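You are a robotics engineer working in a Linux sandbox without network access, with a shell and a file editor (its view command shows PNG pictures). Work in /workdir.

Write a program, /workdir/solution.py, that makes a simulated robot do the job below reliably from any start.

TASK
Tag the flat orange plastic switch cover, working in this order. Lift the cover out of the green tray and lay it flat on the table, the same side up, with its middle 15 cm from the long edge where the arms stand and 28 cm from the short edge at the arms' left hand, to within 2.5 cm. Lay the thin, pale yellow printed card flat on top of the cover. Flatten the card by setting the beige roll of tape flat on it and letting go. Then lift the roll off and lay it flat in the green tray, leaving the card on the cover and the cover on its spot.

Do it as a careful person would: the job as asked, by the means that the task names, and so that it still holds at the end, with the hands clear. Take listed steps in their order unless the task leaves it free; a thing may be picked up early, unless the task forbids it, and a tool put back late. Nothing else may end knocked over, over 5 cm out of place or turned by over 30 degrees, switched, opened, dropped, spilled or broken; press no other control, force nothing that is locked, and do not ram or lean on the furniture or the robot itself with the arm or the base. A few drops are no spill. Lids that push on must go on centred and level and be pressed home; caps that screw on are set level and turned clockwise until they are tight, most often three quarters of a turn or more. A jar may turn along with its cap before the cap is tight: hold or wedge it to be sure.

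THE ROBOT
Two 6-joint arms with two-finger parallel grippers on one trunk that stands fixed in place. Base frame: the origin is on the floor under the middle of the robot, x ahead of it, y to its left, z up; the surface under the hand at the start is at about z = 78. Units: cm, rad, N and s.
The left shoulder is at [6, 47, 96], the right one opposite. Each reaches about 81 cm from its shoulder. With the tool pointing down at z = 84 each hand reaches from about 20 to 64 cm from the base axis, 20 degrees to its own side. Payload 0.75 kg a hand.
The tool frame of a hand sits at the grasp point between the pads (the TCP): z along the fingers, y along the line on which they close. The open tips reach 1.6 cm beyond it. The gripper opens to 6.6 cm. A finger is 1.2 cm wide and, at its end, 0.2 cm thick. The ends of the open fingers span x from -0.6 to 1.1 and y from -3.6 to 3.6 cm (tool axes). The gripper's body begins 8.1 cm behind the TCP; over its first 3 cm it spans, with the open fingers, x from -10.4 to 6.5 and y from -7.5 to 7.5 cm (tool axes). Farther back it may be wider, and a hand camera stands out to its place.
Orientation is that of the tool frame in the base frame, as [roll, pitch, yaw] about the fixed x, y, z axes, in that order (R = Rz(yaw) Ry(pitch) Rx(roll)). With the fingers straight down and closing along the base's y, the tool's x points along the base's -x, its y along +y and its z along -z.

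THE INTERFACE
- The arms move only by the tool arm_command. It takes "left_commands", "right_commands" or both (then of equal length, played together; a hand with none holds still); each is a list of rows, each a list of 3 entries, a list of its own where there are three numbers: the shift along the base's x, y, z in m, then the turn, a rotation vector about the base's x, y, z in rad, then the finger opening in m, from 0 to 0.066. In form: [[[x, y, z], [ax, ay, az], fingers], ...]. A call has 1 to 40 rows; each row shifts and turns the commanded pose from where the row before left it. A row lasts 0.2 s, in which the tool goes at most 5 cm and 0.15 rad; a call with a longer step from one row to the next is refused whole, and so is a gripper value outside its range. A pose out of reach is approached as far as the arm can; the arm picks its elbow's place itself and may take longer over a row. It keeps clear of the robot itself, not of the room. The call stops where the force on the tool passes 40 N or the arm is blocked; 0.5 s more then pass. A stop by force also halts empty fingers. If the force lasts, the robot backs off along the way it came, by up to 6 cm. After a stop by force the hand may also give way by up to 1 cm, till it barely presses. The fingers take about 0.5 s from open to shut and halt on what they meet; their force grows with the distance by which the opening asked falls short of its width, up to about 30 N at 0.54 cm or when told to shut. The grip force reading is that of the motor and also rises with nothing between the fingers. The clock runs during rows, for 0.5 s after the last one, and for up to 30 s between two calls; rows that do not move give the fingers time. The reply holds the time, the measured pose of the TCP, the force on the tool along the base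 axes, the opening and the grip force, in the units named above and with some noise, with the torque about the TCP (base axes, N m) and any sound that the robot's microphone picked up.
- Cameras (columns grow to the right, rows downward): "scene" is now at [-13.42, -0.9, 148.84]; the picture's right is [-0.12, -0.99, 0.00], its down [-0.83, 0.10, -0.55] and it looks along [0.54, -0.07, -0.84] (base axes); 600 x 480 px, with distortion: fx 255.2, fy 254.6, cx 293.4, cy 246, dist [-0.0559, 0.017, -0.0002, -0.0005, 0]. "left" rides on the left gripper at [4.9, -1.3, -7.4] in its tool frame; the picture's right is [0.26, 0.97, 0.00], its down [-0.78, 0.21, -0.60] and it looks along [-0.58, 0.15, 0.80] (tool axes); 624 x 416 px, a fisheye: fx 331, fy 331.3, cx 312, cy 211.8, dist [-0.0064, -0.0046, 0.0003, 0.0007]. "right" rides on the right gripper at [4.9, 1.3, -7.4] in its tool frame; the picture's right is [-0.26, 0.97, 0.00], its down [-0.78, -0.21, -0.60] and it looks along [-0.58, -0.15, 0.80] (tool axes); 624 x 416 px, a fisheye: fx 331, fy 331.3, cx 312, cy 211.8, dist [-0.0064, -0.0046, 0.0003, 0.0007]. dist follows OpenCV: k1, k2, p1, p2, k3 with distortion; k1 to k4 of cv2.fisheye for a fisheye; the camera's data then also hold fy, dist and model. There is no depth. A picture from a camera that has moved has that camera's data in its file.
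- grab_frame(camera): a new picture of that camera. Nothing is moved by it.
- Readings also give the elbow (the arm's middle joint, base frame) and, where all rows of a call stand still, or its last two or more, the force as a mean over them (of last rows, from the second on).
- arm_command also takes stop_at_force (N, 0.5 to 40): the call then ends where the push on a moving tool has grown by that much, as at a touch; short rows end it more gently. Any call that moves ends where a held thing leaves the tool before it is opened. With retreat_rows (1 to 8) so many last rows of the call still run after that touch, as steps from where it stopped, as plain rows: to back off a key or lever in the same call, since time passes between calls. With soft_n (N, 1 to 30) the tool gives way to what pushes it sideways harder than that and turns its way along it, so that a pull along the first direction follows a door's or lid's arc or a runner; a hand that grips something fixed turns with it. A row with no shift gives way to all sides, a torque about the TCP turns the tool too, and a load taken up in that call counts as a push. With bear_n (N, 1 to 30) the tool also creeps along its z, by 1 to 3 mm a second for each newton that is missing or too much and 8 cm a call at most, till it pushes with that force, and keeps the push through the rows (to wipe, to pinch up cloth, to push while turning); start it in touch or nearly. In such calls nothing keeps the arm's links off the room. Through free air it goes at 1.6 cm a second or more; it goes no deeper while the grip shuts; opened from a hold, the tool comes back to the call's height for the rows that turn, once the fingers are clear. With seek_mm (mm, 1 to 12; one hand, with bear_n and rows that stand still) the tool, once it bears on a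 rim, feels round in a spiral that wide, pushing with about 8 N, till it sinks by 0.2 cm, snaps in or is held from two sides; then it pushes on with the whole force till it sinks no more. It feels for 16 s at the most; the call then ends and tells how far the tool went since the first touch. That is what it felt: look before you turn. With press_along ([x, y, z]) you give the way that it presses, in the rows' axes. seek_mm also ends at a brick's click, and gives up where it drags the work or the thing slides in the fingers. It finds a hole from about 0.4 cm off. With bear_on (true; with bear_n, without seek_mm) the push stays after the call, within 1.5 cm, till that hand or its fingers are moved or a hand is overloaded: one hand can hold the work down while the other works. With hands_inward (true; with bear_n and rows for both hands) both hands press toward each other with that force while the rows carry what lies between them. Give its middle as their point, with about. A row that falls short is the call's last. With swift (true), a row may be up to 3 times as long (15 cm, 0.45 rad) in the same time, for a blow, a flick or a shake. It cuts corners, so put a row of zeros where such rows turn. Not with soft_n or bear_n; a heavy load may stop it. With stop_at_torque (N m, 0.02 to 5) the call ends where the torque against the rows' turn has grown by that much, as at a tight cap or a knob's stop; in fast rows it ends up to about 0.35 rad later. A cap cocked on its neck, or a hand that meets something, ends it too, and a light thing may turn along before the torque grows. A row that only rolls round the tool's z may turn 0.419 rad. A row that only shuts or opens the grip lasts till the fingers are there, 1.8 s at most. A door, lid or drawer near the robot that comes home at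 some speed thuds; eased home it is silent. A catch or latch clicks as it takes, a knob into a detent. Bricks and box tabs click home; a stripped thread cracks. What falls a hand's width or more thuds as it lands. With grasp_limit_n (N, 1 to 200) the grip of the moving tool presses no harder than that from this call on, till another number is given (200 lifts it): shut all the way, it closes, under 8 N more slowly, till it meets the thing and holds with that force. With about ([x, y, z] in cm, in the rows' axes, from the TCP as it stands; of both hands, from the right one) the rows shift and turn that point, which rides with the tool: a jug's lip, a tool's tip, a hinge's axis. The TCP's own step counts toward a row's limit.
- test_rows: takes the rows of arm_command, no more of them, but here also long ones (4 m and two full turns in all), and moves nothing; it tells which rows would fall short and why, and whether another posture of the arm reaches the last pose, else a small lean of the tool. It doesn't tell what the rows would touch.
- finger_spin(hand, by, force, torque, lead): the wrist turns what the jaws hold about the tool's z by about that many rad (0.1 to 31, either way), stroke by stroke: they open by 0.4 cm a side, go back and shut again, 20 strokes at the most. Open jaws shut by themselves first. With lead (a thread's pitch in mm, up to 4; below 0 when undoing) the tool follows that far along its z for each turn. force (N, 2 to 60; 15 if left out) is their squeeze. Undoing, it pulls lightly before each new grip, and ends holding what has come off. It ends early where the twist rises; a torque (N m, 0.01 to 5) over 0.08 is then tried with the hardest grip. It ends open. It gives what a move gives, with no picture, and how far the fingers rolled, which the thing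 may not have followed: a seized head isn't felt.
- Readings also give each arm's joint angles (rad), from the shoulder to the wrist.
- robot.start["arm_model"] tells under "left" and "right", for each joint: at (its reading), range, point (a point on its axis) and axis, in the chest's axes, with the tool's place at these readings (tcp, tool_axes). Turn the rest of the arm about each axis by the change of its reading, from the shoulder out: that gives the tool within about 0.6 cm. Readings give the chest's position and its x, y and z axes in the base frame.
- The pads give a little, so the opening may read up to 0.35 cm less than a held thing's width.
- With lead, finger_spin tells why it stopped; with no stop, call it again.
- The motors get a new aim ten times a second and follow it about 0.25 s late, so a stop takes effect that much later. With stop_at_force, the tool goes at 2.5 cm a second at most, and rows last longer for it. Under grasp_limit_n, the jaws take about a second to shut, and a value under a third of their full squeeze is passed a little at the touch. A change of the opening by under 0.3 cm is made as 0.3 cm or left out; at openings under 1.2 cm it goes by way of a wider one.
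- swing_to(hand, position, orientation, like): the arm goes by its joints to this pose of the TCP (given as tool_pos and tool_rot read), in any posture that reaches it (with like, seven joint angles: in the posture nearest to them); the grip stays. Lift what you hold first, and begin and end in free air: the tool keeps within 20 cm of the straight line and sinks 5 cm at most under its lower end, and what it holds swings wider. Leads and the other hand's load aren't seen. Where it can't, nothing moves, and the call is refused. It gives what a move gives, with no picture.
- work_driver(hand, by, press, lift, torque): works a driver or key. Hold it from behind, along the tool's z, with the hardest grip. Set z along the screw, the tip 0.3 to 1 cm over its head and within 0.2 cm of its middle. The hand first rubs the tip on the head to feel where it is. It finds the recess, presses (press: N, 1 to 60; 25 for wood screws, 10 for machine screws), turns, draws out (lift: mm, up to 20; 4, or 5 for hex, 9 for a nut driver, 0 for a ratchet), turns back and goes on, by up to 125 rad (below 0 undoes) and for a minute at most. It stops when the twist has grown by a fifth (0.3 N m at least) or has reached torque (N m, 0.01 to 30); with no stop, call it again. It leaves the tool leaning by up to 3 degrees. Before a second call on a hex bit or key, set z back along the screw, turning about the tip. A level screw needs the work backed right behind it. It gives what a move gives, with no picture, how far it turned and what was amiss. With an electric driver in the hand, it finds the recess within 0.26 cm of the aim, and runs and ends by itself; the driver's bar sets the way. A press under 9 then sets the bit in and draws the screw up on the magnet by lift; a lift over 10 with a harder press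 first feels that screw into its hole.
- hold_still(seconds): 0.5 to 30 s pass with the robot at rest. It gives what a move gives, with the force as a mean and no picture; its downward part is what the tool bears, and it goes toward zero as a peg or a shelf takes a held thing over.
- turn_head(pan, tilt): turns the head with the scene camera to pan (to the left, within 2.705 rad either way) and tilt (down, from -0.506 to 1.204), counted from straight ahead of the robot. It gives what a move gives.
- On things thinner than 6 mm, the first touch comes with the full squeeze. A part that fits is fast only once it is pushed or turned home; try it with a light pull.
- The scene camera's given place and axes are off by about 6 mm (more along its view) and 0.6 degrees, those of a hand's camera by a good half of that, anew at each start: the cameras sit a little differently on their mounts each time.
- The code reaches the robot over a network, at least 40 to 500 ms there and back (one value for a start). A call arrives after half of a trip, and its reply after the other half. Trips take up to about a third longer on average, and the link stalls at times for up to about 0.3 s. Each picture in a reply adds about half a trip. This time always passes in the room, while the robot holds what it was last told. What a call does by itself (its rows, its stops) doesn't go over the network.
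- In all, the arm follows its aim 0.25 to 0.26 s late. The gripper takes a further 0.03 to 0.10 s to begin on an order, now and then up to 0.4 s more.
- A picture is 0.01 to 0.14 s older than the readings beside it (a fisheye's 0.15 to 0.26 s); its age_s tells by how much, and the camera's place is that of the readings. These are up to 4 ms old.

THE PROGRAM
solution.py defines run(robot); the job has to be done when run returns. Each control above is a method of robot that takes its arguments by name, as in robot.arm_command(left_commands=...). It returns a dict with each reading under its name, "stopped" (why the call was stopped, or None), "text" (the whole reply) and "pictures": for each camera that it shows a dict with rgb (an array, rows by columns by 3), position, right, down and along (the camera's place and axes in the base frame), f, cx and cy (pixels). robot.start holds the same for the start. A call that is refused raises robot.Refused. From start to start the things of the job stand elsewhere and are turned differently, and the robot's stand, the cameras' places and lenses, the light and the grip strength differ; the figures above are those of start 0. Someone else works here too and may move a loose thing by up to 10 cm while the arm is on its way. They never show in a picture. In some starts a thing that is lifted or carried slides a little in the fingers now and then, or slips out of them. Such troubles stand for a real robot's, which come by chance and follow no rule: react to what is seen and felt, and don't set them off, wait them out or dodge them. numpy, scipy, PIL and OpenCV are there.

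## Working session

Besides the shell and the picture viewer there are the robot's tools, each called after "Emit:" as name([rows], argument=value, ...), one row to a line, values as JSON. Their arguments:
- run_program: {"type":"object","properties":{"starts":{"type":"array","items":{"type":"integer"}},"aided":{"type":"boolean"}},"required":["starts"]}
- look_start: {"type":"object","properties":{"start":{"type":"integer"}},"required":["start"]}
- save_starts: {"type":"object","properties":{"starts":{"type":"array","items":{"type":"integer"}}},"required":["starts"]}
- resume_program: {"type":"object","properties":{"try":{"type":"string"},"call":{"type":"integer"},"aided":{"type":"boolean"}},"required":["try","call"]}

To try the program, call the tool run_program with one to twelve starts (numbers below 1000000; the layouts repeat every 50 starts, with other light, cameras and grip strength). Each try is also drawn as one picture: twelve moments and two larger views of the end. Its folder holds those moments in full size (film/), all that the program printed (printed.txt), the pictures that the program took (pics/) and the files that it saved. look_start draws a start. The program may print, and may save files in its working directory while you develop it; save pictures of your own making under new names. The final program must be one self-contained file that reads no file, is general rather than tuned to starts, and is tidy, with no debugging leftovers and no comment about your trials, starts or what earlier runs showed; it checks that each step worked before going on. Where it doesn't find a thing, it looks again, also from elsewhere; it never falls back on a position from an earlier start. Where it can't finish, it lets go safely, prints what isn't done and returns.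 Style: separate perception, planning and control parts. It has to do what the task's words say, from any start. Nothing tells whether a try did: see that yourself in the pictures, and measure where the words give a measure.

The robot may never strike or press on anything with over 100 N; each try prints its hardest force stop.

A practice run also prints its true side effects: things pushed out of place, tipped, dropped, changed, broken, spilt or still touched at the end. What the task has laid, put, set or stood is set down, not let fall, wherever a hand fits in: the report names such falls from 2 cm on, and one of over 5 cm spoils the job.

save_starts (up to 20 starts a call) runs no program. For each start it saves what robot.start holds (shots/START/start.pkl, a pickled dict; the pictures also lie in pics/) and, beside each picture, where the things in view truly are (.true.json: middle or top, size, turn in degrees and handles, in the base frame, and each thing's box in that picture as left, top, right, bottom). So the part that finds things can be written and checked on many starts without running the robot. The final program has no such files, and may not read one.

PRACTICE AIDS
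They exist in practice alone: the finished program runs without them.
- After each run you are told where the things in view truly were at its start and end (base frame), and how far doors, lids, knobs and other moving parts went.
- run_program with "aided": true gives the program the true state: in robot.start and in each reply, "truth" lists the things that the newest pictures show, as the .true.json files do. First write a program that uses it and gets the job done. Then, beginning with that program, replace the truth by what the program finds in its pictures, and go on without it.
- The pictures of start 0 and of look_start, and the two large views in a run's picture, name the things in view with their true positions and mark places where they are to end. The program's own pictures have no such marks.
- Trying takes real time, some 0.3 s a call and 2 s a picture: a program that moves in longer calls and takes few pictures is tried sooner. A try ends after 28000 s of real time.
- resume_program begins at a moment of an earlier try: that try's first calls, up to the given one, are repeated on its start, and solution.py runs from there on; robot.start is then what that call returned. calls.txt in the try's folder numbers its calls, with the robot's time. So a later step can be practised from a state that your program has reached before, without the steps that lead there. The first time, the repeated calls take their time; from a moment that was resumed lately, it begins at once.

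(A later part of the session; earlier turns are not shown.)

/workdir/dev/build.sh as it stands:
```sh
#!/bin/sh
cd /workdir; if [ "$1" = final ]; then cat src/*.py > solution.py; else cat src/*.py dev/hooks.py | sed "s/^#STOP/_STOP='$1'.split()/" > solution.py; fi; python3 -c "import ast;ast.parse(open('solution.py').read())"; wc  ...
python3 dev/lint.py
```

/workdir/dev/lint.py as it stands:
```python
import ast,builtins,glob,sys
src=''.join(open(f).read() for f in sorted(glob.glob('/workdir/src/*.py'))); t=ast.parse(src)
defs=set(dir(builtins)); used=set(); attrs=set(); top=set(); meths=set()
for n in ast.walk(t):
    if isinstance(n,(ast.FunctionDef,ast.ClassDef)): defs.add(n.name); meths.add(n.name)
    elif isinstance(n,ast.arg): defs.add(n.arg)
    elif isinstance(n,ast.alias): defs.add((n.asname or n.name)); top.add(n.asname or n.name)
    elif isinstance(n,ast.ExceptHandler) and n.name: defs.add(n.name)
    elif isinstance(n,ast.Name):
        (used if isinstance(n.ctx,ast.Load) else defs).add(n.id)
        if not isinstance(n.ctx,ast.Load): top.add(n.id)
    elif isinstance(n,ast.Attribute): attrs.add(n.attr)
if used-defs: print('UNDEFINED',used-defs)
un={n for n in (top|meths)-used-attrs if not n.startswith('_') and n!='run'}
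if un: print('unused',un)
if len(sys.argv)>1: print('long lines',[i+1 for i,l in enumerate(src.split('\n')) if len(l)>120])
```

```bash
cd /workdir; cat src/27_card.py src/30_arm.py
```

```text
def tipped(pose, pivot, azimuth, angle):
    """A pose turned about a level axis through a pivot, so that what pointed toward azimuth dips by an angle."""
    swing = turn(angle * heading(azimuth + np.pi / 2))
    return Pose(pivot + swing @ (pose.position - pivot), swing @ pose.axes)


def azimuth_of(tool):
    return float(np.arctan2(tool.axes[1, 2], tool.axes[0, 2]))


def card_grips(card, azimuth):
    """Tool poses (in the card's frame) that hold the card by its faces with a level hand pointing toward azimuth."""
    forward = heading(azimuth - card.yaw)
    axes = tool_axes(azimuth - card.yaw, np.pi / 2, -np.pi / 2)
    for aside in np.arange(-5.0, 5.1, 1.0):
        line = aside * axes[:, 0] + np.arange(-8.0, 0.0, 0.05)[:, None] * forward
        on_card = line[CARD.side_distance(line) < 0.0]
        if len(on_card):
            depth = -CARD.side_distance(on_card[0] + CARD_OVERLAP * forward)
            if depth > 0.9:
                yield Choice(0.05 * aside ** 2 + 1.5 * (CARD_OVERLAP - depth), at_finger(on_card[0], axes, CARD_OVERLAP))


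def under_card(held, opening):
    """The pose of a hand that has opened this wide with its lower finger where it was in the held pose."""
    return held.shifted(-held.axes[:, 1] * opening / 2)


def near_edge(tool):
    """Where the edge of a held card crosses the fingers."""
    return tool.place([np.mean(FINGER_X), 0.0, TIP - CARD_OVERLAP])


@dataclass
class Pinch:
    """The open hand around the card's overhang, the shut hand with the card's far end on the table, and the grip."""
    opened: Pose
    shut: Pose
    grip: Pose
    dip: float


def pinch_choices(planner, scene, azimuths, dips=np.radians([8, 14, 20])):
    """For each azimuth, the cheapest way to take the overhanging card by its faces."""
    card = scene.poses[CARD]
    around = Surroundings(scene, without=[CARD])
    for azimuth in azimuths:
        choices = []
        for grip in card_grips(card, azimuth):
            level = card @ grip.pose
            room = scene.corner.local(level.place([[x, 0.0, TIP] for x in FINGER_X]))[:, 1].min()
            length = np.max((card.place(CARD.corners) - near_edge(level)) @ heading(azimuth))
            for dip in dips if room > 0.4 else ():
                dipped = tipped(level, near_edge(level), azimuth, dip)
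                opened = under_card(dipped, FULL_OPENING).raised(-1.2)
                shut = opened.raised(max(0.0, length * np.sin(dip) - 2.2))
                cost = (grip.cost + 8.0 * dip ** 2 + 0.1 * length + 2.0 * np.exp(-room / 0.5)
                        + planner.cost(opened, FULL_OPENING, around, WRIST_UP))
                if cost < np.inf:
                    choices.append(Choice(cost, then=Pinch(opened, shut, grip.pose, dip)))
        if choices:
            yield cheapest(choices)


def card_viewpoint(planner, scene, tool, margin):
    """A level tool pose, moved along the table's edge until the hand's camera sees all of the card with a margin."""
    corners = scene.poses[CARD].place(CARD.corners)
    for step in range(9):
        aside = tool.shifted(-step * scene.corner.axes[:, 0])
        if planner.posture(aside, WRIST_UP) is None:
            return tool.shifted(-max(step - 1, 0) * scene.corner.axes[:, 0])
        if aside.local(corners)[:, 0].max() < CAMERA_X - margin:
            break
    return aside


@dataclass
class Laying:
    """The card's final pose, the grip, the hand's dip, and the height of the card's near edge when it first touches."""
    card: Pose
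    grip: Pose
    azimuth: float
    dip: float
    touch: float

    def tool(self, height, opening=0.0):
        """The tool pose that has the card's near edge on the lower finger, so high above its final place."""
        level = self.card @ self.grip
        return under_card(tipped(level, near_edge(level), self.azimuth, self.dip).raised(height), opening)

    def viewpoint(self):
        """The tool pose from which the hand's camera sees the whole cover below the held card."""
        axes = self.tool(0.0).axes
        return Pose(self.card.position - axes @ [-0.5, 6.5, 10.5], axes)


def first_touch(cover, card, edge, azimuth, dip):
    """How far from its near edge a dipped card first touches the cover's top, and how far it reaches beyond that."""
    corners = tipped(card, edge, azimuth, dip).place(CARD.corners)
    outlines = (points[:, :2].astype(np.float32) for points in (corners, cover.place(COVER.rim(0.0))))
    shared = cv2.intersectConvexConvex(*outlines)[1][:, 0]
    reach = np.max((shared - edge[:2]) @ heading(azimuth)[:2])
    return reach, np.max((corners - edge) @ heading(azimuth)) - reach


def plan_laying(planner, scene, grip, azimuths=np.radians(np.arange(-150, 61, 7.5))):
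    """The cheapest way to lay the held card on the cover: far end first, with the lower finger ending beside it."""
    cover = scene.poses[COVER]
    around = Surroundings(scene, without=[CARD], close=[COVER])
    others = Surroundings(scene, without=[CARD, COVER])
    choices = []
    for azimuth in azimuths:
        centred = Pose.flat(*scene.top(COVER), azimuth - azimuth_of(grip))
        for offset in np.arange(0.0, 2.1, 0.2):
            card = centred.shifted(-offset * heading(azimuth))
            if COVER.side_distance(cover.local((card @ grip).place([[x, 0.0, TIP] for x in FINGER_X]))).min() > 0.45:
                break
        if others.from_things(card.place(CARD.skeleton)).min() < -0.3:
            continue
        for dip in np.radians([28, 32, 38]):
            reach, beyond = first_touch(cover, card, near_edge(card @ grip), azimuth, dip)
            if beyond * np.tan(dip) > COVER.height - 0.4:
                continue
            laying = Laying(card, grip, azimuth, dip, reach * np.tan(dip))
            lowered = laying.tool(0.0, FULL_OPENING)
            poses = ((laying.viewpoint(), 0.0), (laying.tool(laying.touch), 0.0), (laying.tool(CARD_RELEASE), 0.0),
                     (lowered, FULL_OPENING), (lowered.shifted(-2 * heading(azimuth)), FULL_OPENING))
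            wedging = min(beyond, 0.5) * 40.0 * max(0.0, dip - 0.52)    # steep on its edge, the cover would shoot out
            choices.append(Choice(max(planner.cost(pose, opening, around, WRIST_UP) for pose, opening in poses)
                                  + 5.0 * dip ** 2 + 1.5 * offset + 0.5 * beyond + wedging
                                  + 1.5 * np.sin(card.yaw - cover.yaw) ** 2, then=laying))
    return cheapest(choices)


def plan_pinch(planner, scene, azimuths=np.radians(np.arange(-110, -19, 7.5))):
    """The cheapest way to take the overhanging card, counting what laying it down will then cost."""
    best = Choice(np.inf)
    for pinch in sorted(pinch_choices(planner, scene, azimuths), key=lambda choice: choice.cost):
        cost = pinch.cost + plan_laying(planner, scene, pinch.then.grip).cost
        best = min(best, Choice(cost, then=pinch.then), key=lambda choice: choice.cost)
    return best


def overhang_goal(scene):
    """The y (in the corner's frame) at which the card's middle should lie to be taken."""
    card = scene.corner.inverse() @ scene.poses[CARD]
    reach = card.place(CARD.corners)[:, 1].max() - card.position[1]
    return min(-CARD_INSIDE, CARD_OVERHANG - reach)


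@dataclass
class Stroke:
    """One arm's shut fingertips, with these tool axes, start at a point (from a thing's top) and go by a shift."""
    side: str
    axes: np.ndarray
    point: np.ndarray
    shift: np.ndarray


def finger_choices(planner, point):
    """Tool axes with which to work at a point with the shut fingertips, after a look at it."""
    toward = point - planner.model.shoulder
    for aside, tilt, roll in product((0.0, -0.5, 0.5), np.radians([10, 22, 34, 46]), np.radians([0, -45, -90, 45, 90])):
        axes = tool_axes(np.arctan2(toward[1], toward[0]) + aside, tilt, roll)
        if planner.posture(viewpoint(axes, point)) is not None:
            yield Choice(4.0 * tilt ** 3 + 0.5 * abs(aside), then=axes)


def plan_slide(planners, scene, shape, point, shift):
    """The cheapest way to press on a thing at a point (from the middle of its top) and slide it by a shift."""
    around = Surroundings(scene, without=[shape], close=[COVER])
    start = scene.top(shape) + point
    choices = []
    for planner in planners:
        for hand in finger_choices(planner, start):
            tool = at_finger(start + 0.8 * UP, hand.then)
            cost = max(planner.cost(tool.shifted(share * shift), 0.0, around) for share in (0.0, 0.5, 1.0))
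            choices.append(Choice(0.5 * (hand.cost + cost), then=Stroke(planner.side, hand.then, point, shift)))
    return cheapest(choices)


def nudge(planner, scene, axes):
    """The stroke with given tool axes that pushes the card by its edge toward the cover's middle, and its cost."""
    card = scene.poses[CARD]
    missing = (scene.poses[COVER].position - card.position) * [1.0, 1.0, 0.0]
    forward = unit(missing)
    around = Surroundings(scene, without=[CARD], close=[COVER])
    tool = at_finger([*card.position[:2], TABLE_Z + 0.9], axes)
    finger = tool.place(np.vstack([finger_corners(0.0, side, back=0.6) for side in (-1, 1)]))
    back = next(b for b in np.arange(0.0, 12.0, 0.1)
                if CARD.side_distance(card.levelled().local(finger - b * forward)).min() > 0.0) + RUN_UP
    costs = [planner.cost(tool.shifted((run - back) * forward), 0.0, around)
             for run in np.arange(0.0, RUN_UP + min(np.linalg.norm(missing), 4.0), 0.25)]
    free = int(np.argmax(np.r_[costs, np.inf] == np.inf))
    if 0.25 * free < RUN_UP + 0.6:
        return Choice(np.inf)
    cost = costs[0] + 0.25 * (len(costs) - free) + 2.0 * abs(axes[:, 1] @ forward) - 2.0 * axes[:, 2] @ forward
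    return Choice(cost, then=Stroke(planner.side, axes, tool.place([np.mean(FINGER_X), 0.0, TIP]) - back * forward
                                    - card.position, 0.25 * (free - 1) * forward))


def plan_nudge(planners, scene):
    choices = []
    for planner in planners:
        for hand in finger_choices(planner, scene.poses[CARD].position):
            stroke = nudge(planner, scene, hand.then)
            choices.append(Choice(hand.cost + stroke.cost, then=stroke.then))
    return cheapest(choices)


def plan_drag(planners, scene):
    """The next straight stroke that slides the card toward a place at the left edge where the left hand can take it."""
    card = scene.poses[CARD]
    start = scene.corner.local(card.position)
    around = Surroundings(scene, without=[CARD])
    present_gap = around.from_things(card.place(CARD.skeleton)).min()
    inward = scene.corner.axes @ [-1.0, -1.5, 0.0]      # pressing here keeps the fingers over the table

    def passable(a, b):
        shifts = (np.linspace(a, b, 12) - start) @ scene.corner.axes.T
        points = (card.place(CARD.skeleton) + shifts[:, None]).reshape(-1, 3)
        return around.from_things(points).min() > min(0.5, present_gap - 0.1)

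    best = Choice(np.inf)
    for x in sorted({start[0], *np.arange(10.0, 40.0, 4.0)}, key=lambda x: abs(x - start[0])):
        goal = np.array([x, overhang_goal(scene), start[2]])
        detours = [start + [dx, dy, 0.0] for dy in (0.0, 5.0, -5.0) for dx in (x - start[0] + np.array([0, 6, -6]))]
        via = next((v for v in [goal] + detours if passable(start, v) and passable(v, goal)), None)
        if via is None or flat_distance(start, via) < 0.4:
            continue
        cost = 0.15 * (flat_distance(start, via) + flat_distance(via, goal)) + (0.0 if via is goal else 3.0)
        if cost + 7.0 > best.cost:
            continue
        later = scene.with_pose(CARD, card.shifted(scene.corner.axes @ (goal - start)))
        cost += plan_pinch(planners[0], later, np.radians([-90, -75, -60, -45, -30])).cost
        if cost < best.cost:
            stroke = plan_slide(planners, scene, CARD, inward, scene.corner.axes @ (via - start))
            best = cheapest([best, Choice(cost + stroke.cost, then=stroke.then)])
    return best


def plan_clearing(planners, scene):
    """A free place for the roll, away from the card, from its way to the left edge and from the cover's spot."""
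    others = Surroundings(scene, without=[ROLL])

    def room(position):
        gap = others.from_things(position + ROLL.skeleton + 0.3 * UP).min()
        return min(gap + 6.0, flat_distance(position, scene.spot) - 5.0, flat_distance(position, scene.poses[ROLL].position))

    places = [scene.corner.place([x, y, 0.0]) for x, y in product((7.0, 28.0, 34.0), np.arange(-7.0, -50.0, -7.0))]
    return next((position for position in sorted(places, key=room, reverse=True)[:8]
                 if room(position) > 7.0 and plan_transfer(planners, scene, ROLL, position) is not None), None)



# ======================================================================================================
# Control
# ======================================================================================================

BACKLASH = np.array([0.001, 0.019, 0.007, 0.002, 0.004, 0.002])     # by how much each joint trails its command
PARKED = np.array([-0.05, -0.35, 1.75, 0.0, 1.3, 0.0])
STRETCHED = {wrist: np.array([-0.05, -0.15, 1.75, 0.0, 0.4 * wrist, 0.0]) for wrist in (WRIST_DOWN, WRIST_UP)}
SOFT_GRIP, FULL_GRIP = 2.0, 200.0                                   # limits of the grip's force, in N
PRESS = {"bear_n": 2.5, "press_along": [0.0, 0.0, -1.0]}


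class Setback(Exception):
    """A step didn't go as planned."""


class Blocked(Setback):
    """No way to do a step was found."""


class Arm:
    """Moves one arm in closed loop and takes pictures with its camera."""

    def __init__(self, robot, side):
        self.robot, self.side = robot, side
        self.planner = ArmPlanner(robot.start, side)
        self.model = self.planner.model
        self.reply = robot.start
        self.opening = FULL_OPENING
        self.slack = np.zeros(6)        # on which side of its play each joint rests, from -1 to 1
        self.mount = camera_offset(View(robot.start["pictures"][side]), self.reading, self.width)

    @property
    def reading(self):
        return Pose(np.array(self.reply[f"{self.side}_tool_pos"], float),
                    Rotation.from_euler("xyz", self.reply[f"{self.side}_tool_rot"]).as_matrix())

    @property
    def pose(self):
        return self.planner.bias.true(self.reading)

    @property
    def joints(self):
        return np.delete(np.array(self.reply[f"{self.side}_joint angles"], float), 2)

    @property
    def wrist(self):
        return WRIST_DOWN if self.joints[4] > 0 else WRIST_UP

    @property
    def width(self):
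        return float(self.reply[f"{self.side}_gripper_width"])

    def view(self, load=None):
        """A picture from the hand, with the fingers and a load (points in the tool frame) marked as hidden."""
        picture = self.robot.grab_frame(camera=self.side)["pictures"][self.side]
        if self.mount is None and self.width > FULL_OPENING - 0.2:
            self.mount = camera_offset(View(picture), self.reading, self.width)
        view = View(picture, 0.0 if self.mount is None else self.reading.axes @ self.mount)
        hide_fingers(view, self.reading, self.width)
        if load is not None:
            view.hide(silhouette(view, self.reading.place(load)), margin=7)
        return view

    def send(self, rows, **options):
        """Plays rows of shift (cm), turn and opening (cm). Tells whether they ran to their end."""
        rows = [[(np.asarray(shift, float) / 100).tolist(), np.asarray(swing, float).tolist(),
                 float(np.clip(opening / 100, 0.0, 0.066))] for shift, swing, opening in rows]
        for first in range(0, len(rows), 40):
            self.reply = self.robot.arm_command(**{f"{self.side}_commands": rows[first:first + 40]}, **options)
            if self.reply["stopped"]:
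                return False
        return True

    def rest(self, rows=1):
        return [(np.zeros(3), np.zeros(3), self.opening)] * rows

    def grip(self, opening, force=FULL_GRIP):
        self.opening = opening
        self.send(self.rest(3), grasp_limit_n=force)

    def follow(self, path, speed=2.0, openings=None, **options):
        """Goes through joint angles at a speed (cm a row), aiming ahead of each joint by its backlash."""
        path = np.vstack([self.joints, path])
        openings = np.full(len(path), self.opening) if openings is None else np.r_[openings[0], openings]
        slacks = [self.slack]
        for step in np.diff(path, axis=0):
            slacks.append(np.clip(slacks[-1] + step / 0.004, -1.0, 1.0))
        aims = path + BACKLASH * slacks
        poses = [self.model.forward(aim) for aim in aims]
        efforts = [max(np.linalg.norm(b.position - a.position) / speed,
                       np.linalg.norm(turn_vector(b.axes @ a.axes.T)) / 0.12, abs(change) / 0.8, 1e-6)
                   for a, b, change in zip(poses, poses[1:], np.diff(openings))]
        run = np.r_[0.0, np.cumsum(efforts)]
        stations = np.linspace(0.0, run[-1], 1 + int(np.ceil(run[-1])))
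        table = np.column_stack([np.interp(stations, run, column) for column in np.c_[aims, openings].T])
        poses = [self.model.forward(row[:6]) for row in table]
        self.opening = float(openings[-1])
        finished = self.send([(b.position - a.position, turn_vector(b.axes @ a.axes.T), opening)
                              for a, b, opening in zip(poses, poses[1:], table[1:, 6])] + self.rest(), **options)
        measured = np.clip((aims[-1] - self.joints) / BACKLASH, -1.0, 1.0)
        self.slack = np.where(np.abs(self.joints - path[0]) > 0.05, slacks[-1], measured)
        if not finished:
            raise Setback(f"the {self.side} arm was stopped: {self.reply['stopped']}")

    def glide(self, *poses, speed=2.0, openings=None):
        """Goes in straight lines through tool poses, with the given opening reached at each."""
        openings = [self.opening] * len(poses) if openings is None else openings
        path, widths = [], []
        for a, b, before, after in zip((self.pose, *poses), poses, (self.opening, *openings), openings):
            length = max(np.linalg.norm(b.position - a.position), 15.0 * np.linalg.norm(turn_vector(b.axes @ a.axes.T)))
            for share in np.linspace(0.0, 1.0, 2 + int(length / 0.4))[1:]:
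                path.append(self.planner.posture(a.toward(b, share), self.wrist))
                widths.append(before + share * (after - before))
        if any(joints is None for joints in path):
            raise Setback(f"a place is out of the {self.side} arm's reach")
        self.follow(path, speed, widths)

    def settle(self, goal, tolerance=0.3, across=0.3, speed=2.0):
        """Goes to a pose and corrects until it's within a tolerance, and within another along the closing line."""
        stalls = 0
        for _ in range(6):
            before = self.pose.position
            self.glide(goal, speed=speed)
            error = goal.position - self.pose.position
            if np.linalg.norm(error) < tolerance and abs(error @ goal.axes[:, 1]) < across:
                break
            stalls += np.linalg.norm(self.pose.position - before) < 0.1 and np.linalg.norm(error) > 0.5
            if stalls == 2:
                self.glide(self.pose.shifted(-2.0 * unit(error)), speed=1.0)
                raise Setback(f"the {self.side} hand is held up by something")

    def rise(self, height):
        """Goes up, drawing the hand in toward the shoulder where the arm would otherwise be too short."""
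        inward = unit((self.model.shoulder - self.pose.position) * [1.0, 1.0, 0.0])
        goals = [self.pose.raised(height).shifted(share * height * inward) for share in (0.0, 0.2, 0.5, 1.0)]
        self.glide(next((goal for goal in goals if self.planner.posture(goal, self.wrist) is not None), goals[0]))

    def swing(self, joints, around):
        self.follow(self.planner.swing(self.joints, joints, self.opening, around)[1:], speed=4.0)

    def park(self, around):
        parked = PARKED if self.wrist == WRIST_DOWN else STRETCHED[WRIST_UP]
        if np.abs(self.joints - parked).max() > 0.2:
            self.swing(parked, around)

    def bend_wrist(self, wrist, around):
        """Takes the wrist through its straight posture, high up where there's room."""
        for _ in range(3):
            if wrist == self.wrist:
                return
            self.swing(STRETCHED[-wrist], around)
            goal = self.model.forward(STRETCHED[wrist])
            try:
                self.reply = self.robot.swing_to(hand=self.side, position=goal.position.tolist(),
                                                 orientation=Rotation.from_matrix(goal.axes).as_euler("xyz").tolist(),
                                                 like=np.insert(STRETCHED[wrist], 2, 0.0).tolist())
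            except self.robot.Refused:
                self.follow([STRETCHED[wrist]])
        if wrist != self.wrist:
            raise Setback(f"the {self.side} wrist can't be bent the other way")

    def swing_to(self, pose, around, wrist=WRIST_DOWN):
        """Goes by the joints to a pose."""
        if np.linalg.norm(turn_vector(pose.axes @ self.pose.axes.T)) > 0.5:
            self.planner.bias = Bias(np.eye(3), 0.0)
        joints = self.planner.posture(pose, wrist)
        if joints is None:
            raise Setback(f"a place is out of the {self.side} arm's reach")
        self.bend_wrist(wrist, around)
        self.swing(joints, around)

    def touch_down(self):
        """Sinks until the hand bears lightly on something."""
        for rows in (10, 5, 5, 5, 5):
            before = self.pose.position[2]
            self.send(self.rest(rows), **PRESS)
            self.slack[1] = 1.0
            if before - self.pose.position[2] < 0.15:
                return

    def rub(self, shift):
        """Moves the fingertips by a level shift while they bear on what's under them, and ends without side strain."""
        start, asked = self.pose.position, np.zeros(3)
        for share in (0.9, 0.8, 0.8, 0.8, 0.8):
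            missing = (start + shift - self.pose.position) * [1.0, 1.0, 0.0]
            if np.linalg.norm(missing) < 0.25:
                break
            count = 1 + int(np.linalg.norm(missing) / 0.5)
            self.send([(share * missing / count, np.zeros(3), self.opening)] * count + self.rest(), **PRESS)
            asked += share * missing
        strain = (start + asked - self.pose.position) * [1.0, 1.0, 0.0]
        count = 1 + int(np.linalg.norm(strain))
        self.send([(-strain / count, np.zeros(3), self.opening)] * count)
```

```bash
cd /workdir; cat src/40_job.py; cat dev/hooks.py
```

```text
HEAD_POSES = ((0.05, 0.95), (0.3, 0.85), (-0.2, 1.05), (0.15, 1.15))
CLEARANCE = {COVER: 2.5, CARD: 2.0, ROLL: 3.8}      # kept around a carried thing, which may slide in the fingers


@dataclass
class Load:
    """A held thing and its pose in the tool frame."""
    shape: Shape
    pose: Pose

    @property
    def points(self):
        return self.pose.place(self.shape.skeleton)


class Handler:
    """Looks at the things and handles them. Each action begins from a fresh survey and is judged by the next one."""

    def __init__(self, robot):
        self.robot = robot
        self.arms = {side: Arm(robot, side) for side in ("left", "right")}
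        self.planners = [arm.planner for arm in self.arms.values()]
        self.surveyed = None    # the scene as the head saw it last
        self.scene = Scene(Pose.flat(30.0, 40.0, TABLE_Z), {})      # the same, corrected by what the hands see
        self.arm = None         # the arm that is down at the table
        self.load = None
        self.dropped = set()    # things that were last let go in another way than by setting them down

    def around(self, **choice):
        return Surroundings(self.scene, **choice)

    # Looking

    def park(self, but=None):
        for arm in self.arms.values():
            if arm is not but:
                arm.park(self.around())
        self.arm = but

    def survey(self):
        """Takes the arms out of the way and looks at the table from the head."""
        self.park()
        for pan, tilt in HEAD_POSES:
            self.robot.turn_head(pan=pan, tilt=tilt)
            scene = read_scene(self.robot.grab_frame(camera="scene")["pictures"]["scene"], self.surveyed)
            if scene is not None:
                self.surveyed = self.scene = scene
                return scene
        raise Setback("not all things were found on the table")

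    def glance(self):
        """A picture from the head, with the working hand marked as hidden."""
        view = View(self.robot.grab_frame(camera="scene")["pictures"]["scene"])
        hide_room(view, self.surveyed.corner)
        hide_walls(view, self.surveyed.poses[TRAY])
        tool = self.arm.pose.shifted(self.surveyed.corner.position - self.scene.corner.position)
        for part in (*HAND_PARTS, *(finger_corners(self.arm.width, side, back=-6.0) for side in (-1, 1))):
            view.hide(silhouette(view, tool.place(part)))
        return view

    def check_unmoved(self, view, *shapes):
        for shape in shapes:
            pose = self.surveyed.poses[shape]
            seen = inspect(view, shape, pose, FROM_HEAD, visible=0.5) if pose.tilt < LEANING_TILT else None
            if seen is not None and flat_distance(seen.position, pose.position) > 1.2:
                raise Setback(f"the {shape.name} has been moved")

    def look(self, shape, doubt):
        """Sees a thing from the hand. A small shift is the cameras' disagreement and moves the whole scene with it."""
        arm, before = self.arm, self.scene.poses[shape]
        view = arm.view(self.load and 1.05 * self.load.points)
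        support, floor = self.scene.support(shape, before.position)
        if support is TRAY:
            hide_walls(view, arm.planner.bias.apparent(arm.reading, self.scene.poses[TRAY]))
        sight = view, arm.reading, arm.planner.bias, shape, before, doubt
        found = locate_level(*sight) if before.tilt < LEANING_TILT else None
        found = found or locate_leaning(*sight, min(floor, TABLE_Z + TRAY.floor))
        if found is None:
            raise Setback(f"the {arm.side} hand doesn't see the {shape.name} where it was")
        pose, arm.planner.bias = found
        shift = (pose.position - before.position) * [1.0, 1.0, 0.0]
        self.scene = self.scene.shifted(shift if pose.tilt < 0.01 else 0.0).with_pose(shape, pose)

    def approach(self, side, pose, shape, wrist=WRIST_DOWN):
        """Brings an open hand to a pose and has a first look at a thing from there."""
        arm = self.arms[side]
        self.park(but=arm)
        arm.grip(FULL_OPENING)
        arm.planner.shunned.append(pose.axes)
        arm.swing_to(pose, self.around(), wrist)
        self.look(shape, FIRST_LOOK if wrist == WRIST_DOWN else FIRST_LOOK_WRIST_UP)
        self.check_unmoved(self.glance(), shape)
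        return arm

    # The cover and the roll

    def holds(self):
        shape = self.load.shape
        thickness = {COVER: COVER.width, ROLL: (ROLL.width - ROLL.hollow.width) / 2, CARD: 0.0}[shape]
        return self.arm.opening == 0.0 and thickness - 0.7 < self.arm.width < min(thickness + 1.5, FULL_OPENING - 0.15)

    def check_hold(self):
        if not self.holds():
            raise Setback(f"the {self.load.shape.name} isn't in the {self.arm.side} hand")

    def pick(self, shape, grip):
        """Takes the thing that the hand has just looked at."""
        arm = self.arm

        def grasp(back=0.0):
            tool = self.scene.poses[shape] @ grip
            return tool.shifted(-back * tool.axes[:, 2])

        above = (shape.height - grip.place([0.0, 0.0, TIP])[2] + 1.0) / -grip.axes[2, 2]
        arm.glide(grasp(above + 3.0), openings=[grip_opening(shape)])
        for _ in range(4):
            arm.settle(grasp(above), across=0.1)
            self.look(shape, LATER_LOOK)
            if abs(grasp().local(arm.pose.position)[1]) < (0.13 if shape is COVER else 0.4):
                break
        arm.glide(grasp(), speed=1.0)
        if np.linalg.norm(arm.pose.position - grasp().position) > 0.35:
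            arm.glide(grasp(), speed=1.0)
        if arm.pose.position[2] - grasp().position[2] > 0.7:
            raise Setback(f"the fingers didn't get down around the {shape.name}")
        arm.grip(0.0)
        held = arm.pose.inverse() @ self.scene.poses[shape]
        self.load = Load(shape, held.shifted([0.0, (grip.inverse().position - held.position)[1], 0.0]))
        self.check_hold()
        self.dropped.add(shape)

    def carry(self, goal):
        """Carries the load in stages to above a tool pose (a function), looking whether it has slid in the fingers."""
        arm, load = self.arm, self.load
        for _ in range(14):
            around = self.around(without=[load.shape], close=[COVER, CARD])
            path = arm.planner.carry(arm.pose, goal(), load.points, around, CLEARANCE[load.shape])
            if path is None:
                break
            stage = path[:1] if path[0].position[2] - arm.pose.position[2] > 1.1 else path[:7]
            arm.glide(*stage)
            self.check_hold()
            seen = inspect(arm.view(), load.shape, arm.reading @ load.pose, IN_HAND, arm.reading.place([0.0, 0.0, TIP]))
            load.pose = load.pose if seen is None else arm.reading.inverse() @ seen
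            if len(stage) == len(path):
                return
        raise Setback(f"no way was found to carry the {load.shape.name}")

    def put(self, leg):
        """Carries the load to a leg's end, corrects its place by what the head sees, and sets it down."""
        arm, load, shape = self.arm, self.load, self.load.shape
        target = self.surveyed.corner.local(leg.place.position)

        def goal():
            around = self.around(without=[shape], close=[COVER, CARD])
            return landing(arm.planner, around, shape, load.pose, leg, self.scene.corner.place(target))

        self.carry(goal)
        view, believed = self.glance(), arm.pose @ load.pose
        seen = inspect(view, shape, believed.shifted(self.surveyed.corner.position - self.scene.corner.position), FROM_HEAD)
        if seen is not None and flat_distance(seen.position, believed.position) < 4.0:
            self.scene = self.surveyed.shifted((believed.position - seen.position) * [1.0, 1.0, 0.0])
        arm.settle(goal().raised(1.2), tolerance=0.5, across=0.5)
        arm.touch_down()
        self.check_hold()
        self.scene = self.scene.with_pose(shape, Pose(self.scene.corner.place(target), leg.place.axes))
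        arm.grip(grip_opening(shape))
        self.load = None
        self.dropped.discard(shape)
        arm.glide(arm.pose.shifted(-7.0 * arm.pose.axes[:, 2]), speed=1.2)

    def bring(self, shape, position, yaw=None):
        """Brings a thing to a position, or to where the other arm can take it on."""
        for _ in range(2):      # a thing that turns out to lean needs another plan
            leg = plan_transfer(self.planners, self.scene, shape, position, yaw)
            if leg is None:
                raise Blocked(f"no way was found to move the {shape.name}")
            self.scene = self.scene.with_pose(shape, leg.pick)
            self.approach(leg.side, viewpoint(leg.pick.axes @ leg.grip.axes, self.scene.top(shape)), shape)
            if abs(self.scene.poses[shape].tilt - leg.pick.tilt) < 0.1:
                break
        self.pick(shape, leg.grip)
        self.put(leg)

    def clear_roll(self):
        position = plan_clearing(self.planners, self.scene)
        if position is None:
            raise Setback("no free place was found for the roll")
        self.bring(ROLL, position)

    def lay_cover(self):
        """Brings the cover to its spot, or first away from the tray's wall if the fingers don't fit in there."""
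        scene = self.scene
        to_middle = (scene.poses[TRAY].position - scene.poses[COVER].position) * [1.0, 1.0, 0.0]
        try:
            self.bring(COVER, scene.spot, scene.poses[CARD].yaw + 0.8)
        except Blocked:
            if scene.lies_on(COVER) is not TRAY or np.linalg.norm(to_middle) < 1.0:
                raise
            self.slide(COVER, plan_slide(self.planners, self.scene, COVER, np.zeros(3), to_middle))

    # Sliding and pushing

    def approach_stroke(self, shape, choice):
        """Has a first look at a thing for a planned stroke."""
        if choice.cost == np.inf:
            raise Blocked(f"no way was found to get at the {shape.name}")
        return self.approach(choice.then.side, viewpoint(choice.then.axes, self.scene.top(shape)), shape)

    def stroke_start(self, shape, stroke):
        return at_finger(self.scene.top(shape) + stroke.point, stroke.axes)

    def slide(self, shape, choice):
        """Presses on a thing and slides it. A card that lies on the cover takes the cover along."""
        arm, stroke = self.approach_stroke(shape, choice), choice.then
        arm.glide(self.stroke_start(shape, stroke).raised(4.5), openings=[0.0])
        arm.glide(self.stroke_start(shape, stroke).raised(1.5))
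        arm.touch_down()
        self.look(shape, LATER_LOOK)
        arm.rub(stroke.shift)
        arm.rise(6.0)

    def nudge_card(self):
        """Pushes the card by its edge toward the middle of the cover."""
        choice = plan_nudge(self.planners, self.scene)
        arm = self.approach_stroke(CARD, choice)
        stroke = nudge(arm.planner, self.scene, choice.then.axes).then
        if stroke is None:
            raise Setback("there's no room to push the card")
        start = self.stroke_start(CARD, stroke)
        arm.glide(start.raised(4.5), openings=[0.0])
        arm.settle(start.raised(1.5))
        if self.scene.poses[CARD].tilt > 0.01:
            arm.touch_down()
            arm.rub(stroke.shift)
        else:
            arm.glide(start, speed=1.0)
            arm.settle(start.shifted(stroke.shift), tolerance=0.4, across=0.4, speed=0.4)
        arm.glide(arm.pose.shifted(-1.5 * unit(stroke.shift)).raised(0.5), speed=0.8)
        arm.glide(arm.pose.shifted(-6.0 * arm.pose.axes[:, 2]))

    # The card

    def take_card(self, pinch):
        """Takes the overhanging card by its faces, in a grip that gives."""
        azimuth = azimuth_of(pinch.opened)
        forward = heading(azimuth)
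        high = card_viewpoint(self.planners[0], self.scene, pinch.opened.shifted(-5.0 * forward).raised(5.0), 4.0)
        arm = self.approach("left", high, CARD, WRIST_UP)

        def replanned():
            choice = cheapest(pinch_choices(arm.planner, self.scene, [azimuth], [pinch.dip]))
            if choice.then is None or self.scene.poses[CARD].tilt > 0.01:
                raise Setback("no way was found to take the card")
            return choice.then

        low = card_viewpoint(arm.planner, self.scene, replanned().opened.shifted(-3.5 * forward), 1.5)
        arm.settle(low, tolerance=0.5, across=0.5)
        self.look(CARD, SECOND_LOOK_WRIST_UP)
        pinch = replanned()
        arm.settle(pinch.opened.shifted(-2.5 * forward), tolerance=0.4, across=0.4)
        arm.settle(pinch.opened, tolerance=0.3, speed=1.0)
        held = pinch.grip.inverse().shifted(arm.pose.local(pinch.opened.position) * [1.0, 0.0, 1.0])
        arm.glide(arm.pose.shifted(pinch.shut.position - pinch.opened.position), openings=[1.4])
        arm.grip(0.0, SOFT_GRIP)
        if not shows_card(arm.view(), arm.reading @ held):
            raise Setback("the card isn't in the left hand")
        self.load = Load(CARD, held)

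    def lay_card(self):
        """Carries the card over the cover, rests its far end there, lowers its near end and lets go."""
        arm, grip = self.arm, self.load.pose.inverse()
        arm.planner.bias = Bias(np.eye(3), 0.0)
        self.scene = self.surveyed
        laying = plan_laying(arm.planner, self.scene, grip).then
        path = laying and arm.planner.carry(arm.pose, laying.viewpoint(), self.load.points, self.around(without=[CARD]),
                                            CLEARANCE[CARD], WRIST_UP)
        if path is None:
            raise Setback("no way was found to carry the card to the cover")
        arm.glide(*path)
        self.look(COVER, FIRST_LOOK_WRIST_UP)
        laying = plan_laying(arm.planner, self.scene, grip, laying.azimuth + np.radians([0, -7, 7])).then
        if laying is None:
            raise Setback("no way was found to lay the card")
        arm.glide(laying.tool(laying.touch + 2.5))
        arm.settle(laying.tool(laying.touch + 0.5), speed=1.0)
        arm.settle(laying.tool(CARD_RELEASE, LEVERED), tolerance=0.4, across=0.4, speed=0.5)
        self.load = None
        arm.glide(laying.tool(0.0, FULL_OPENING), openings=[FULL_OPENING], speed=0.3)
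        arm.glide(arm.pose.shifted(-3.0 * heading(laying.azimuth)), speed=0.8)
        self.scene = self.scene.with_pose(CARD, laying.card)
        arm.glide(arm.pose.shifted(-2.0 * heading(laying.azimuth)).raised(6.0))

    def move_card(self):
        """Takes the card and lays it on the cover if it stands out far enough; else slides it toward the edge."""
        pinch, drag = plan_pinch(self.planners[0], self.scene), plan_drag(self.planners, self.scene)
        if pinch.cost < drag.cost + 1.0:
            self.take_card(pinch.then)
            self.lay_card()
        else:
            self.slide(CARD, drag)

    def let_go(self):
        """After a setback: sets down whatever is still held, opens the hand and takes it up."""
        arm = self.arm
        if arm is None:
            return
        if self.load is not None and self.holds():
            shape = self.load.shape
            points = np.array([[0.0, 0.0, TIP]]) if shape is CARD else self.load.points
            arm.glide(arm.pose.raised(-arm.planner.descent(arm.pose, points, self.around(without=[shape]))), speed=1.0)
            if shape is not CARD:
                arm.touch_down()
        self.load = None
        if arm.opening == 0.0:
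            arm.grip(min(FULL_OPENING, arm.width + 2.5))
        if arm.wrist == WRIST_UP:
            arm.settle(arm.pose.shifted(-4.0 * arm.pose.axes[:, 2]), tolerance=1.0, across=1.0, speed=1.0)
        arm.rise(8.0)


class Job:
    """Decides from each survey what has to be done next."""

    def __init__(self, robot):
        self.handler = Handler(robot)
        self.flattened = False
        self.room_made = 0      # how often the roll has been moved to make room
        self.left_to_do = "everything"

    def next_action(self, scene):
        """What isn't done yet, and the action that serves it; None when all is done."""
        handler = self.handler
        off_spot = scene.spot - scene.poses[COVER].position * [1.0, 1.0, 0.0] - TABLE_Z * UP
        laid = scene.overlaps(CARD, COVER)
        weighted = scene.overlaps(ROLL, CARD) or scene.overlaps(ROLL, COVER)
        flat = scene.lies_on(CARD) is COVER and scene.apart(CARD, COVER) < (2.2 if self.flattened or weighted else 1.5)
        if flat and scene.lies_on(ROLL) is COVER and scene.apart(ROLL, CARD) < 2.2 and ROLL not in handler.dropped:
            self.flattened = True
        elif not laid:
            self.flattened = False

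        if weighted and not flat:
            return "taking the roll out of the way", handler.clear_roll
        if not laid and (np.linalg.norm(off_spot) > 1.3 or COVER in handler.dropped):
            return "laying the cover on its spot", handler.lay_cover
        if not laid:
            return "laying the card on the cover", handler.move_card
        if not flat:
            return "getting the card flat on the cover", handler.nudge_card
        if np.linalg.norm(off_spot) > 1.8 and not weighted:
            point = (scene.top(COVER) - scene.poses[CARD].position) / 2
            return "getting the cover back on its spot", lambda: handler.slide(
                CARD, plan_slide(handler.planners, scene, CARD, point, off_spot))
        if not self.flattened:
            middle = (scene.top(COVER) + scene.poses[CARD].position) / 2
            return "flattening the card with the roll", lambda: handler.bring(ROLL, middle)
        tray = scene.poses[TRAY]
        in_well = TRAY.hollow.side_distance(tray.local(scene.poses[ROLL].position)) < 0.3 - ROLL.width / 2
        if not in_well or scene.lies_on(ROLL) is not TRAY or ROLL in handler.dropped:
            return "laying the roll in the tray", lambda: handler.bring(ROLL, tray.place([0.0, 0.0, TRAY.floor]))
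        return None

    def advance(self):
        """Surveys the table and carries out one action. Tells whether the job is done."""
        step = self.next_action(self.handler.survey())
        if step is None:
            return True
        self.left_to_do, action = step
        try:
            action()
        except Blocked:
            if self.handler.scene.lies_on(ROLL) is not TABLE or self.room_made == 2:
                raise
            self.handler.clear_roll()
            self.room_made += 1
        for planner in self.handler.planners:
            planner.shunned.clear()
        return False


def run(robot):
    job = Job(robot)
    failures = 0
    for _ in range(30):
        try:
            if job.advance():
                print("Done.")
                return
            failures = 0
        except (Setback, robot.Refused) as trouble:
            print(f"Setback: {trouble}")
            failures += 1
            with suppress(Setback, robot.Refused):
                job.handler.let_go()
            if failures == 8:
                break
    with suppress(Setback, robot.Refused):
        job.handler.park()
    print(f"Not done: {job.left_to_do}, and what follows it.")

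# ---- development hooks ----
import pickle, traceback, sys
np.set_printoptions(precision=2,suppress=True,linewidth=220)
_NAMES={'blank switch cover':COVER,'head route card':CARD,'tape roll':ROLL,'moulder good tray':TRAY}
import builtins
_OUT=[]
def print(*a): _OUT.append(' '.join(map(str,a)))
_LOG=[]; _T={}; _N=[0]; _LAST={}
def _p(p): return 'None' if p is None else f"{p.position}y{np.degrees(p.yaw):.0f}"+(f"t{np.degrees(p.tilt):.1f}" if p.tilt>1e-3 else '')
def _t(shape): 
    t=_T.get(shape)
    return '' if t is None else f"T{t['centre']}y{t['yaw']:.0f}t{t['tilt']}z{t['foot_top_z']}"+('' if t['n']==_N[0] else '(old)')
class _Robot:
    def __init__(s,r):
        s._r=r; s.start=dict(r.start); s.Refused=r.Refused
        if len(s.start.get('pictures') or {})<3:
            s.start['pictures']={c:r.grab_frame(camera=c)['pictures'][c] for c in ('left','right')}; _N[0]+=2; _LOG.extend([(-i,'grab_frame',{'camera':c},{},{c:{}}) for i,c in enumerate(('left','right'))])
    def __getattr__(s,n):
        f=getattr(s._r,n)
        def g(**kw):
            _N[0]+=1; r=f(**kw)
            for t in r.get('truth',[]) or []:
                if t['name'] in _NAMES and 'centre' in t: _T[_NAMES[t['name']]]={**t,'n':_N[0]}
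            if 'left_tool_pos' in r: _LAST.update(r)
            if n=='grab_frame': print(f"   pic {_N[0]} {kw['camera']}",*[sh.name+_t(sh) for sh in (COVER,CARD,ROLL) if sh in _T and _T[sh]['n']==_N[0]])
            extra=[k for k in r if k not in s.start and k not in ('truth','taken','stopped','text','pictures') and 'mean' not in k and 'allow' not in k and 'so far' not in k]
            if r.get('stopped') or extra: print(f"   !! {_N[0]} {n} stopped={r.get('stopped')}",[(k,str(r[k])[:150]) for k in extra])
            _LOG.append((_N[0],n,kw,{k:v for k,v in r.items() if k not in ('pictures','text')},{k:{a:b for a,b in v.items() if a!='rgb'} for k,v in (r.get('pictures') or {}).items()}))
            return r
        return g
def _wrap(cls,name,after):
    f=getattr(cls,name) if cls else globals()[name]
    def g(*a,**k):
        r=f(*a,**k); after(r,*a,**k); return r
    if cls: setattr(cls,name,g)
    else: globals()[name]=g
def _st(a): return f"[{_N[0]} t{a.reply['time']:.0f}] {a.side[0]} at{a.pose.position} w{a.width:.2f}"
def _err(a,g): return f"err{a.pose.position-g.position}{np.degrees(turn_vector(a.pose.axes@g.axes.T)).round(1)}"
def _gl(r,a,*p,**k):
    who=sys._getframe(2).f_code.co_name; print(' ',_st(a),who,_err(a,p[-1]))
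    if who in ('lay_card','nudge_card') and _T and _STOP: a.robot.grab_frame(camera='scene')
_wrap(Arm,'glide',_gl)
_wrap(Arm,'swing_to',lambda r,a,p,*x,**k: print(' ',_st(a),'swing_to',_err(a,p),'q',a.joints))
_wrap(Arm,'touch_down',lambda r,a: print(' ',_st(a),'touch_down','F',a.reply.get(a.side+'_mean force')))
_wrap(Arm,'rub',lambda r,a,s: print(' ',_st(a),'rub',s))
_wrap(Arm,'grip',lambda r,a,w: print(' ',_st(a),'grip',w,a.reply[a.side+'_finger_force']))
_F=[None]
_FINDS=[]
def _raw(p): return (p.position,p.axes)
def _fd(r,v,sh,e):
    _F[0]=r; _FINDS.append((_N[0],sh.name,_raw(v.camera),np.packbits(v.hidden),_raw(e.pose),e.sideways,e.height,e.tilt,e.pivot,r and _raw(r.pose)))
_wrap(None,'find',_fd)
def _f(): return 'nofit' if _F[0] is None else f"vis{_F[0].visible:.2f} m{_F[0].matched:.2f} odd{_F[0].oddness:.1f}"
for _n in ('locate_level','locate_leaning'): _wrap(None,_n,lambda r,v,rd,b,sh,p,d,*a: print('  locate',sh.name,'exp',_p(p),'->',r and (_p(r[0])+f" lean{np.degrees(turn_vector(r[1].lean)).round(1)} rise{r[1].rise:.2f}"),_f()))
_wrap(None,'inspect',lambda r,v,sh,p,d,*a,**k: sys._getframe(2).f_code.co_name.startswith('locate') or print('  inspect',sh.name,'rel',r and (str((p.inverse()@r).position)+str(np.degrees(turn_vector((p.inverse()@r).axes)).round(1))),_f()))
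_wrap(Handler,'survey',lambda r,j,*a,**k: print('SURVEY corner',_p(j.scene.corner),*[f"{s.name}{_p(p and j.scene.corner.inverse()@p)}" for s,p in j.scene.poses.items()]))
_wrap(None,'plan_transfer',lambda r,P,sc,sh,*a: print('LEG',sh.name,r and f"{r.side} tilt{np.degrees(np.arccos(-r.grip.axes[2,2])):.0f}{'lo' if r.grip.axes[0,0]<0 else 'hi'} {_p(r.pick)} -> {_p(r.place)}"))
_wrap(None,'plan_drag',lambda r,*a: print('DRAG',round(r.cost,1),r.then and (r.then.shift,np.degrees(np.arccos(-r.then.axes[2,2])).round())))
def _lay(r,pl,sc,g,*a):
    if sys._getframe(2).f_code.co_name!='plan_pinch': l=r.then; print('LAY',l and f"az{np.degrees(l.azimuth):.0f} dip{np.degrees(l.dip):.0f} card{_p(l.card)} cover{_p(sc.poses[COVER])} cost{r.cost:.1f}")
_wrap(None,'plan_laying',_lay)
def _pin(r,pl,sc,*a):
    if sys._getframe(2).f_code.co_name!='plan_drag': p=r.then; print('PINCH',p and f"az{np.degrees(azimuth_of(p.opened)):.0f} dip{np.degrees(p.dip):.0f} grip{p.grip.position} cost{r.cost:.1f}")
_wrap(None,'plan_pinch',_pin)
_wrap(Job,'next_action',lambda r,*a: print('STEP',r and r[0]))
_wrap(None,'plan_nudge',lambda r,*a: print('STEP nudge',round(r.cost,1),r.then and (r.then.side,r.then.point,r.then.shift,r.then.axes[:,2],r.then.axes[:,1])))
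_wrap(None,'shows_card',lambda r,*a: print('  shows_card',r))
_STOP=[]
#STOP
class _Done(Exception): pass
def _stop(r,*a,**k): raise _Done()
for _n in _STOP: _wrap(Handler,_n,_stop)
_run=run
def run(robot):
    try: _run(_Robot(robot))
    except _Done: pass
    except Exception: print("CRASH "+" ".join(traceback.format_exc().split("\n")[-2:-5:-1])); print("  "+traceback.format_exc()[-1500:].replace("\n","\n  "))
    pickle.dump(_LOG,open('log.pkl','wb')); pickle.dump(_FINDS,open('finds.pkl','wb')); open('dbg.txt','w').write('\n'.join(_OUT)+'\n')
    builtins.print(' | '.join([l[:250 if l.startswith("CRASH") else 70] for l in _OUT if not l.startswith((' ','SURVEY','LEG','DRAG','PINCH','LAY','STEP'))][:6]))
```

```bash
cd /workdir; sed -i "s/_wrap(Arm,'grip',lambda r,a,w: /_wrap(Arm,'grip',lambda r,a,w,*x: /" dev/hooks.py; dev/build.sh; cat dev/lg.sh; cat dev/lay.sh; ls runs | tail -12
```

```text
1969 solution.py
#!/bin/sh
# lg.sh rundir from to : condensed log
f=/workdir/runs/$1/dbg.txt; [ -f $f ] || f=/workdir/runs/$1/printed.txt
python3 - "$f" "${2:-0}" "${3:-9999}" "${4:-}" <<'P'
import sys,re
n=0; last={}
for l in open(sys.argv[1]):
    l=l.rstrip(); m=re.match(r'\s*(?:\[|pic |!! )(\d+)',l)
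    if m: n=int(m.group(1))
    if l.lstrip().startswith('pic'):
        out=[]
        for name,val in re.findall(r'(cover|card|roll|tray)T(\[.*?\]y-?\d+t\d+z\[.*?\])',l):
            if last.get(name)!=val: out.append(name+val)
            last[name]=val
        l=' '.join(l.split()[:3])+' '+' '.join(out)
    if 'stopped=None' in l and 'so far' in l: continue
    if int(sys.argv[2])<=n<=int(sys.argv[3]):
        if sys.argv[4]!='v' and re.match(r'\s*\[',l) and ('settle' in l or 'rise' in l or 'grip 6.6' in l): continue
        print(re.sub(r'  +',' ',l)[:200])
P
#!/bin/sh
for d in "$@"; do echo "== $d"; sed -n '/shows_card/,/SURVEY/p' /workdir/runs/$d/dbg.txt | grep -v "settle\|grip\|rise err\|shows_card" | sed 's/ rollT.*//; s/  */ /g; s/t0z\[78.0, 79.8\]//; s/coverT/C/; s/cardT/K/; s/pic //' | awk '{k=$0; sub(/^ [0-9]+ [a-z]+/,"",k); if (k!=p) print; if ($0 ~ /C\[/) p=k}' | cut -c1-150; done
017_start4
017_start5
017_start7
017_start8
018_start10
018_start11
018_start12
018_start13
018_start8
018_start9
019_start12
020_start12
```

Emit:
run_program(starts=[8,12,13], aided=true)

```text
start 8: the program ran to its end; ended at 319 s after 165 calls; force stops 0; side effects: none; picture: runs/021_start8/film.png
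truly, at the start (base frame, cm): blank switch cover middle [50.0, -30.3, 79.7], turned 0.0 degrees; moulder table top [55.0, -20.0, 78.0], turned 0.0 degrees; head route card middle [68.7, 17.5, 78.0], turned 111.0 degrees; tape roll middle [46.2, 15.0, 80.4], turned 166.0 degrees; moulder good tray top [50.0, -30.3, 78.8], turned 0.0 degrees; moulder good tray middle [50.0, -30.3, 81.0], turned 0.0 degrees
truly, at the end (base frame, cm): blank switch cover middle [49.9, 2.1, 78.9], turned 49.0 degrees; moulder table top [55.0, -20.0, 78.0], turned 0.0 degrees; head route card middle [50.3, 2.2, 79.8], turned -170.0 degrees; tape roll middle [49.9, -30.6, 81.2], turned 39.0 degrees; moulder good tray top [50.0, -30.3, 78.8], turned 0.0 degrees; measuring jug middle [53.0, -55.3, 85.2], turned 90.0 degrees; moulder good tray middle [50.0, -30.3, 81.0], turned 0.0 degrees
Done.

start 12: the program ran to its end; ended at 375 s after 210 calls; force stops 0; side effects: none; picture: runs/021_start12/film.png
truly, at the start (base frame, cm): blank switch cover middle [53.5, -30.0, 79.7], turned 0.0 degrees; moulder table top [50.0, -25.0, 78.0], turned 0.0 degrees; head route card middle [64.1, 17.6, 78.0], turned 45.0 degrees; tape roll middle [43.5, 9.9, 80.4], turned -110.0 degrees; moulder good tray top [53.5, -30.0, 78.8], turned 0.0 degrees; moulder good tray middle [53.5, -30.0, 81.0], turned 0.0 degrees
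truly, at the end (base frame, cm): blank switch cover middle [44.8, -2.8, 78.9], turned -94.0 degrees; moulder table top [50.0, -25.0, 78.0], turned 0.0 degrees; head route card middle [43.7, -2.2, 79.8], turned 97.0 degrees; tape roll middle [53.9, -29.8, 81.2], turned -101.0 degrees; moulder good tray top [53.5, -30.0, 78.8], turned 0.0 degrees; measuring jug middle [56.5, -55.0, 85.2], turned 90.0 degrees; moulder good tray middle [53.5, -30.0, 81.0], turned 0.0 degrees
Setback: the right hand doesn't see the cover where it was | Setback: the right hand doesn't see the cover where it was | Setback: the right hand doesn't see the card where it was | Done.

start 13: the program ran to its end; ended at 702 s after 316 calls; force stops 0; side effects: route card doesn't lie flat; picture: runs/021_start13/film.png
truly, at the start (base frame, cm): blank switch cover middle [54.3, -35.0, 79.7], turned 0.0 degrees; moulder table top [55.0, -30.0, 78.0], turned 0.0 degrees; head route card middle [61.9, 9.6, 78.0], turned -171.0 degrees; tape roll middle [44.6, 3.4, 80.4], turned -179.0 degrees; moulder good tray top [54.3, -35.0, 78.8], turned 0.0 degrees; moulder good tray middle [54.3, -35.0, 81.0], turned 0.0 degrees
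truly, at the end (base frame, cm): blank switch cover middle [62.0, -12.0, 78.9], turned 53.0 degrees; moulder table top [55.0, -30.0, 78.0], turned 0.0 degrees; head route card middle [58.0, -10.7, 79.4], turned -127.0 degrees; tape roll middle [69.1, -16.2, 80.4], turned 120.0 degrees; moulder good tray top [54.3, -35.0, 78.8], turned 0.0 degrees; measuring jug middle [57.3, -60.0, 85.2], turned 90.0 degrees; moulder good tray middle [54.3, -35.0, 81.0], turned 0.0 degrees
Setback: the right hand doesn't see the roll where it was | Setback: the right hand doesn't see the roll where it was | Setback: the right hand doesn't see the roll where it was | Setback: the right hand doesn't see the roll where it was | Setback: the right hand doesn't see the roll where it was | Setback: the right hand doesn't see the roll where it was
```

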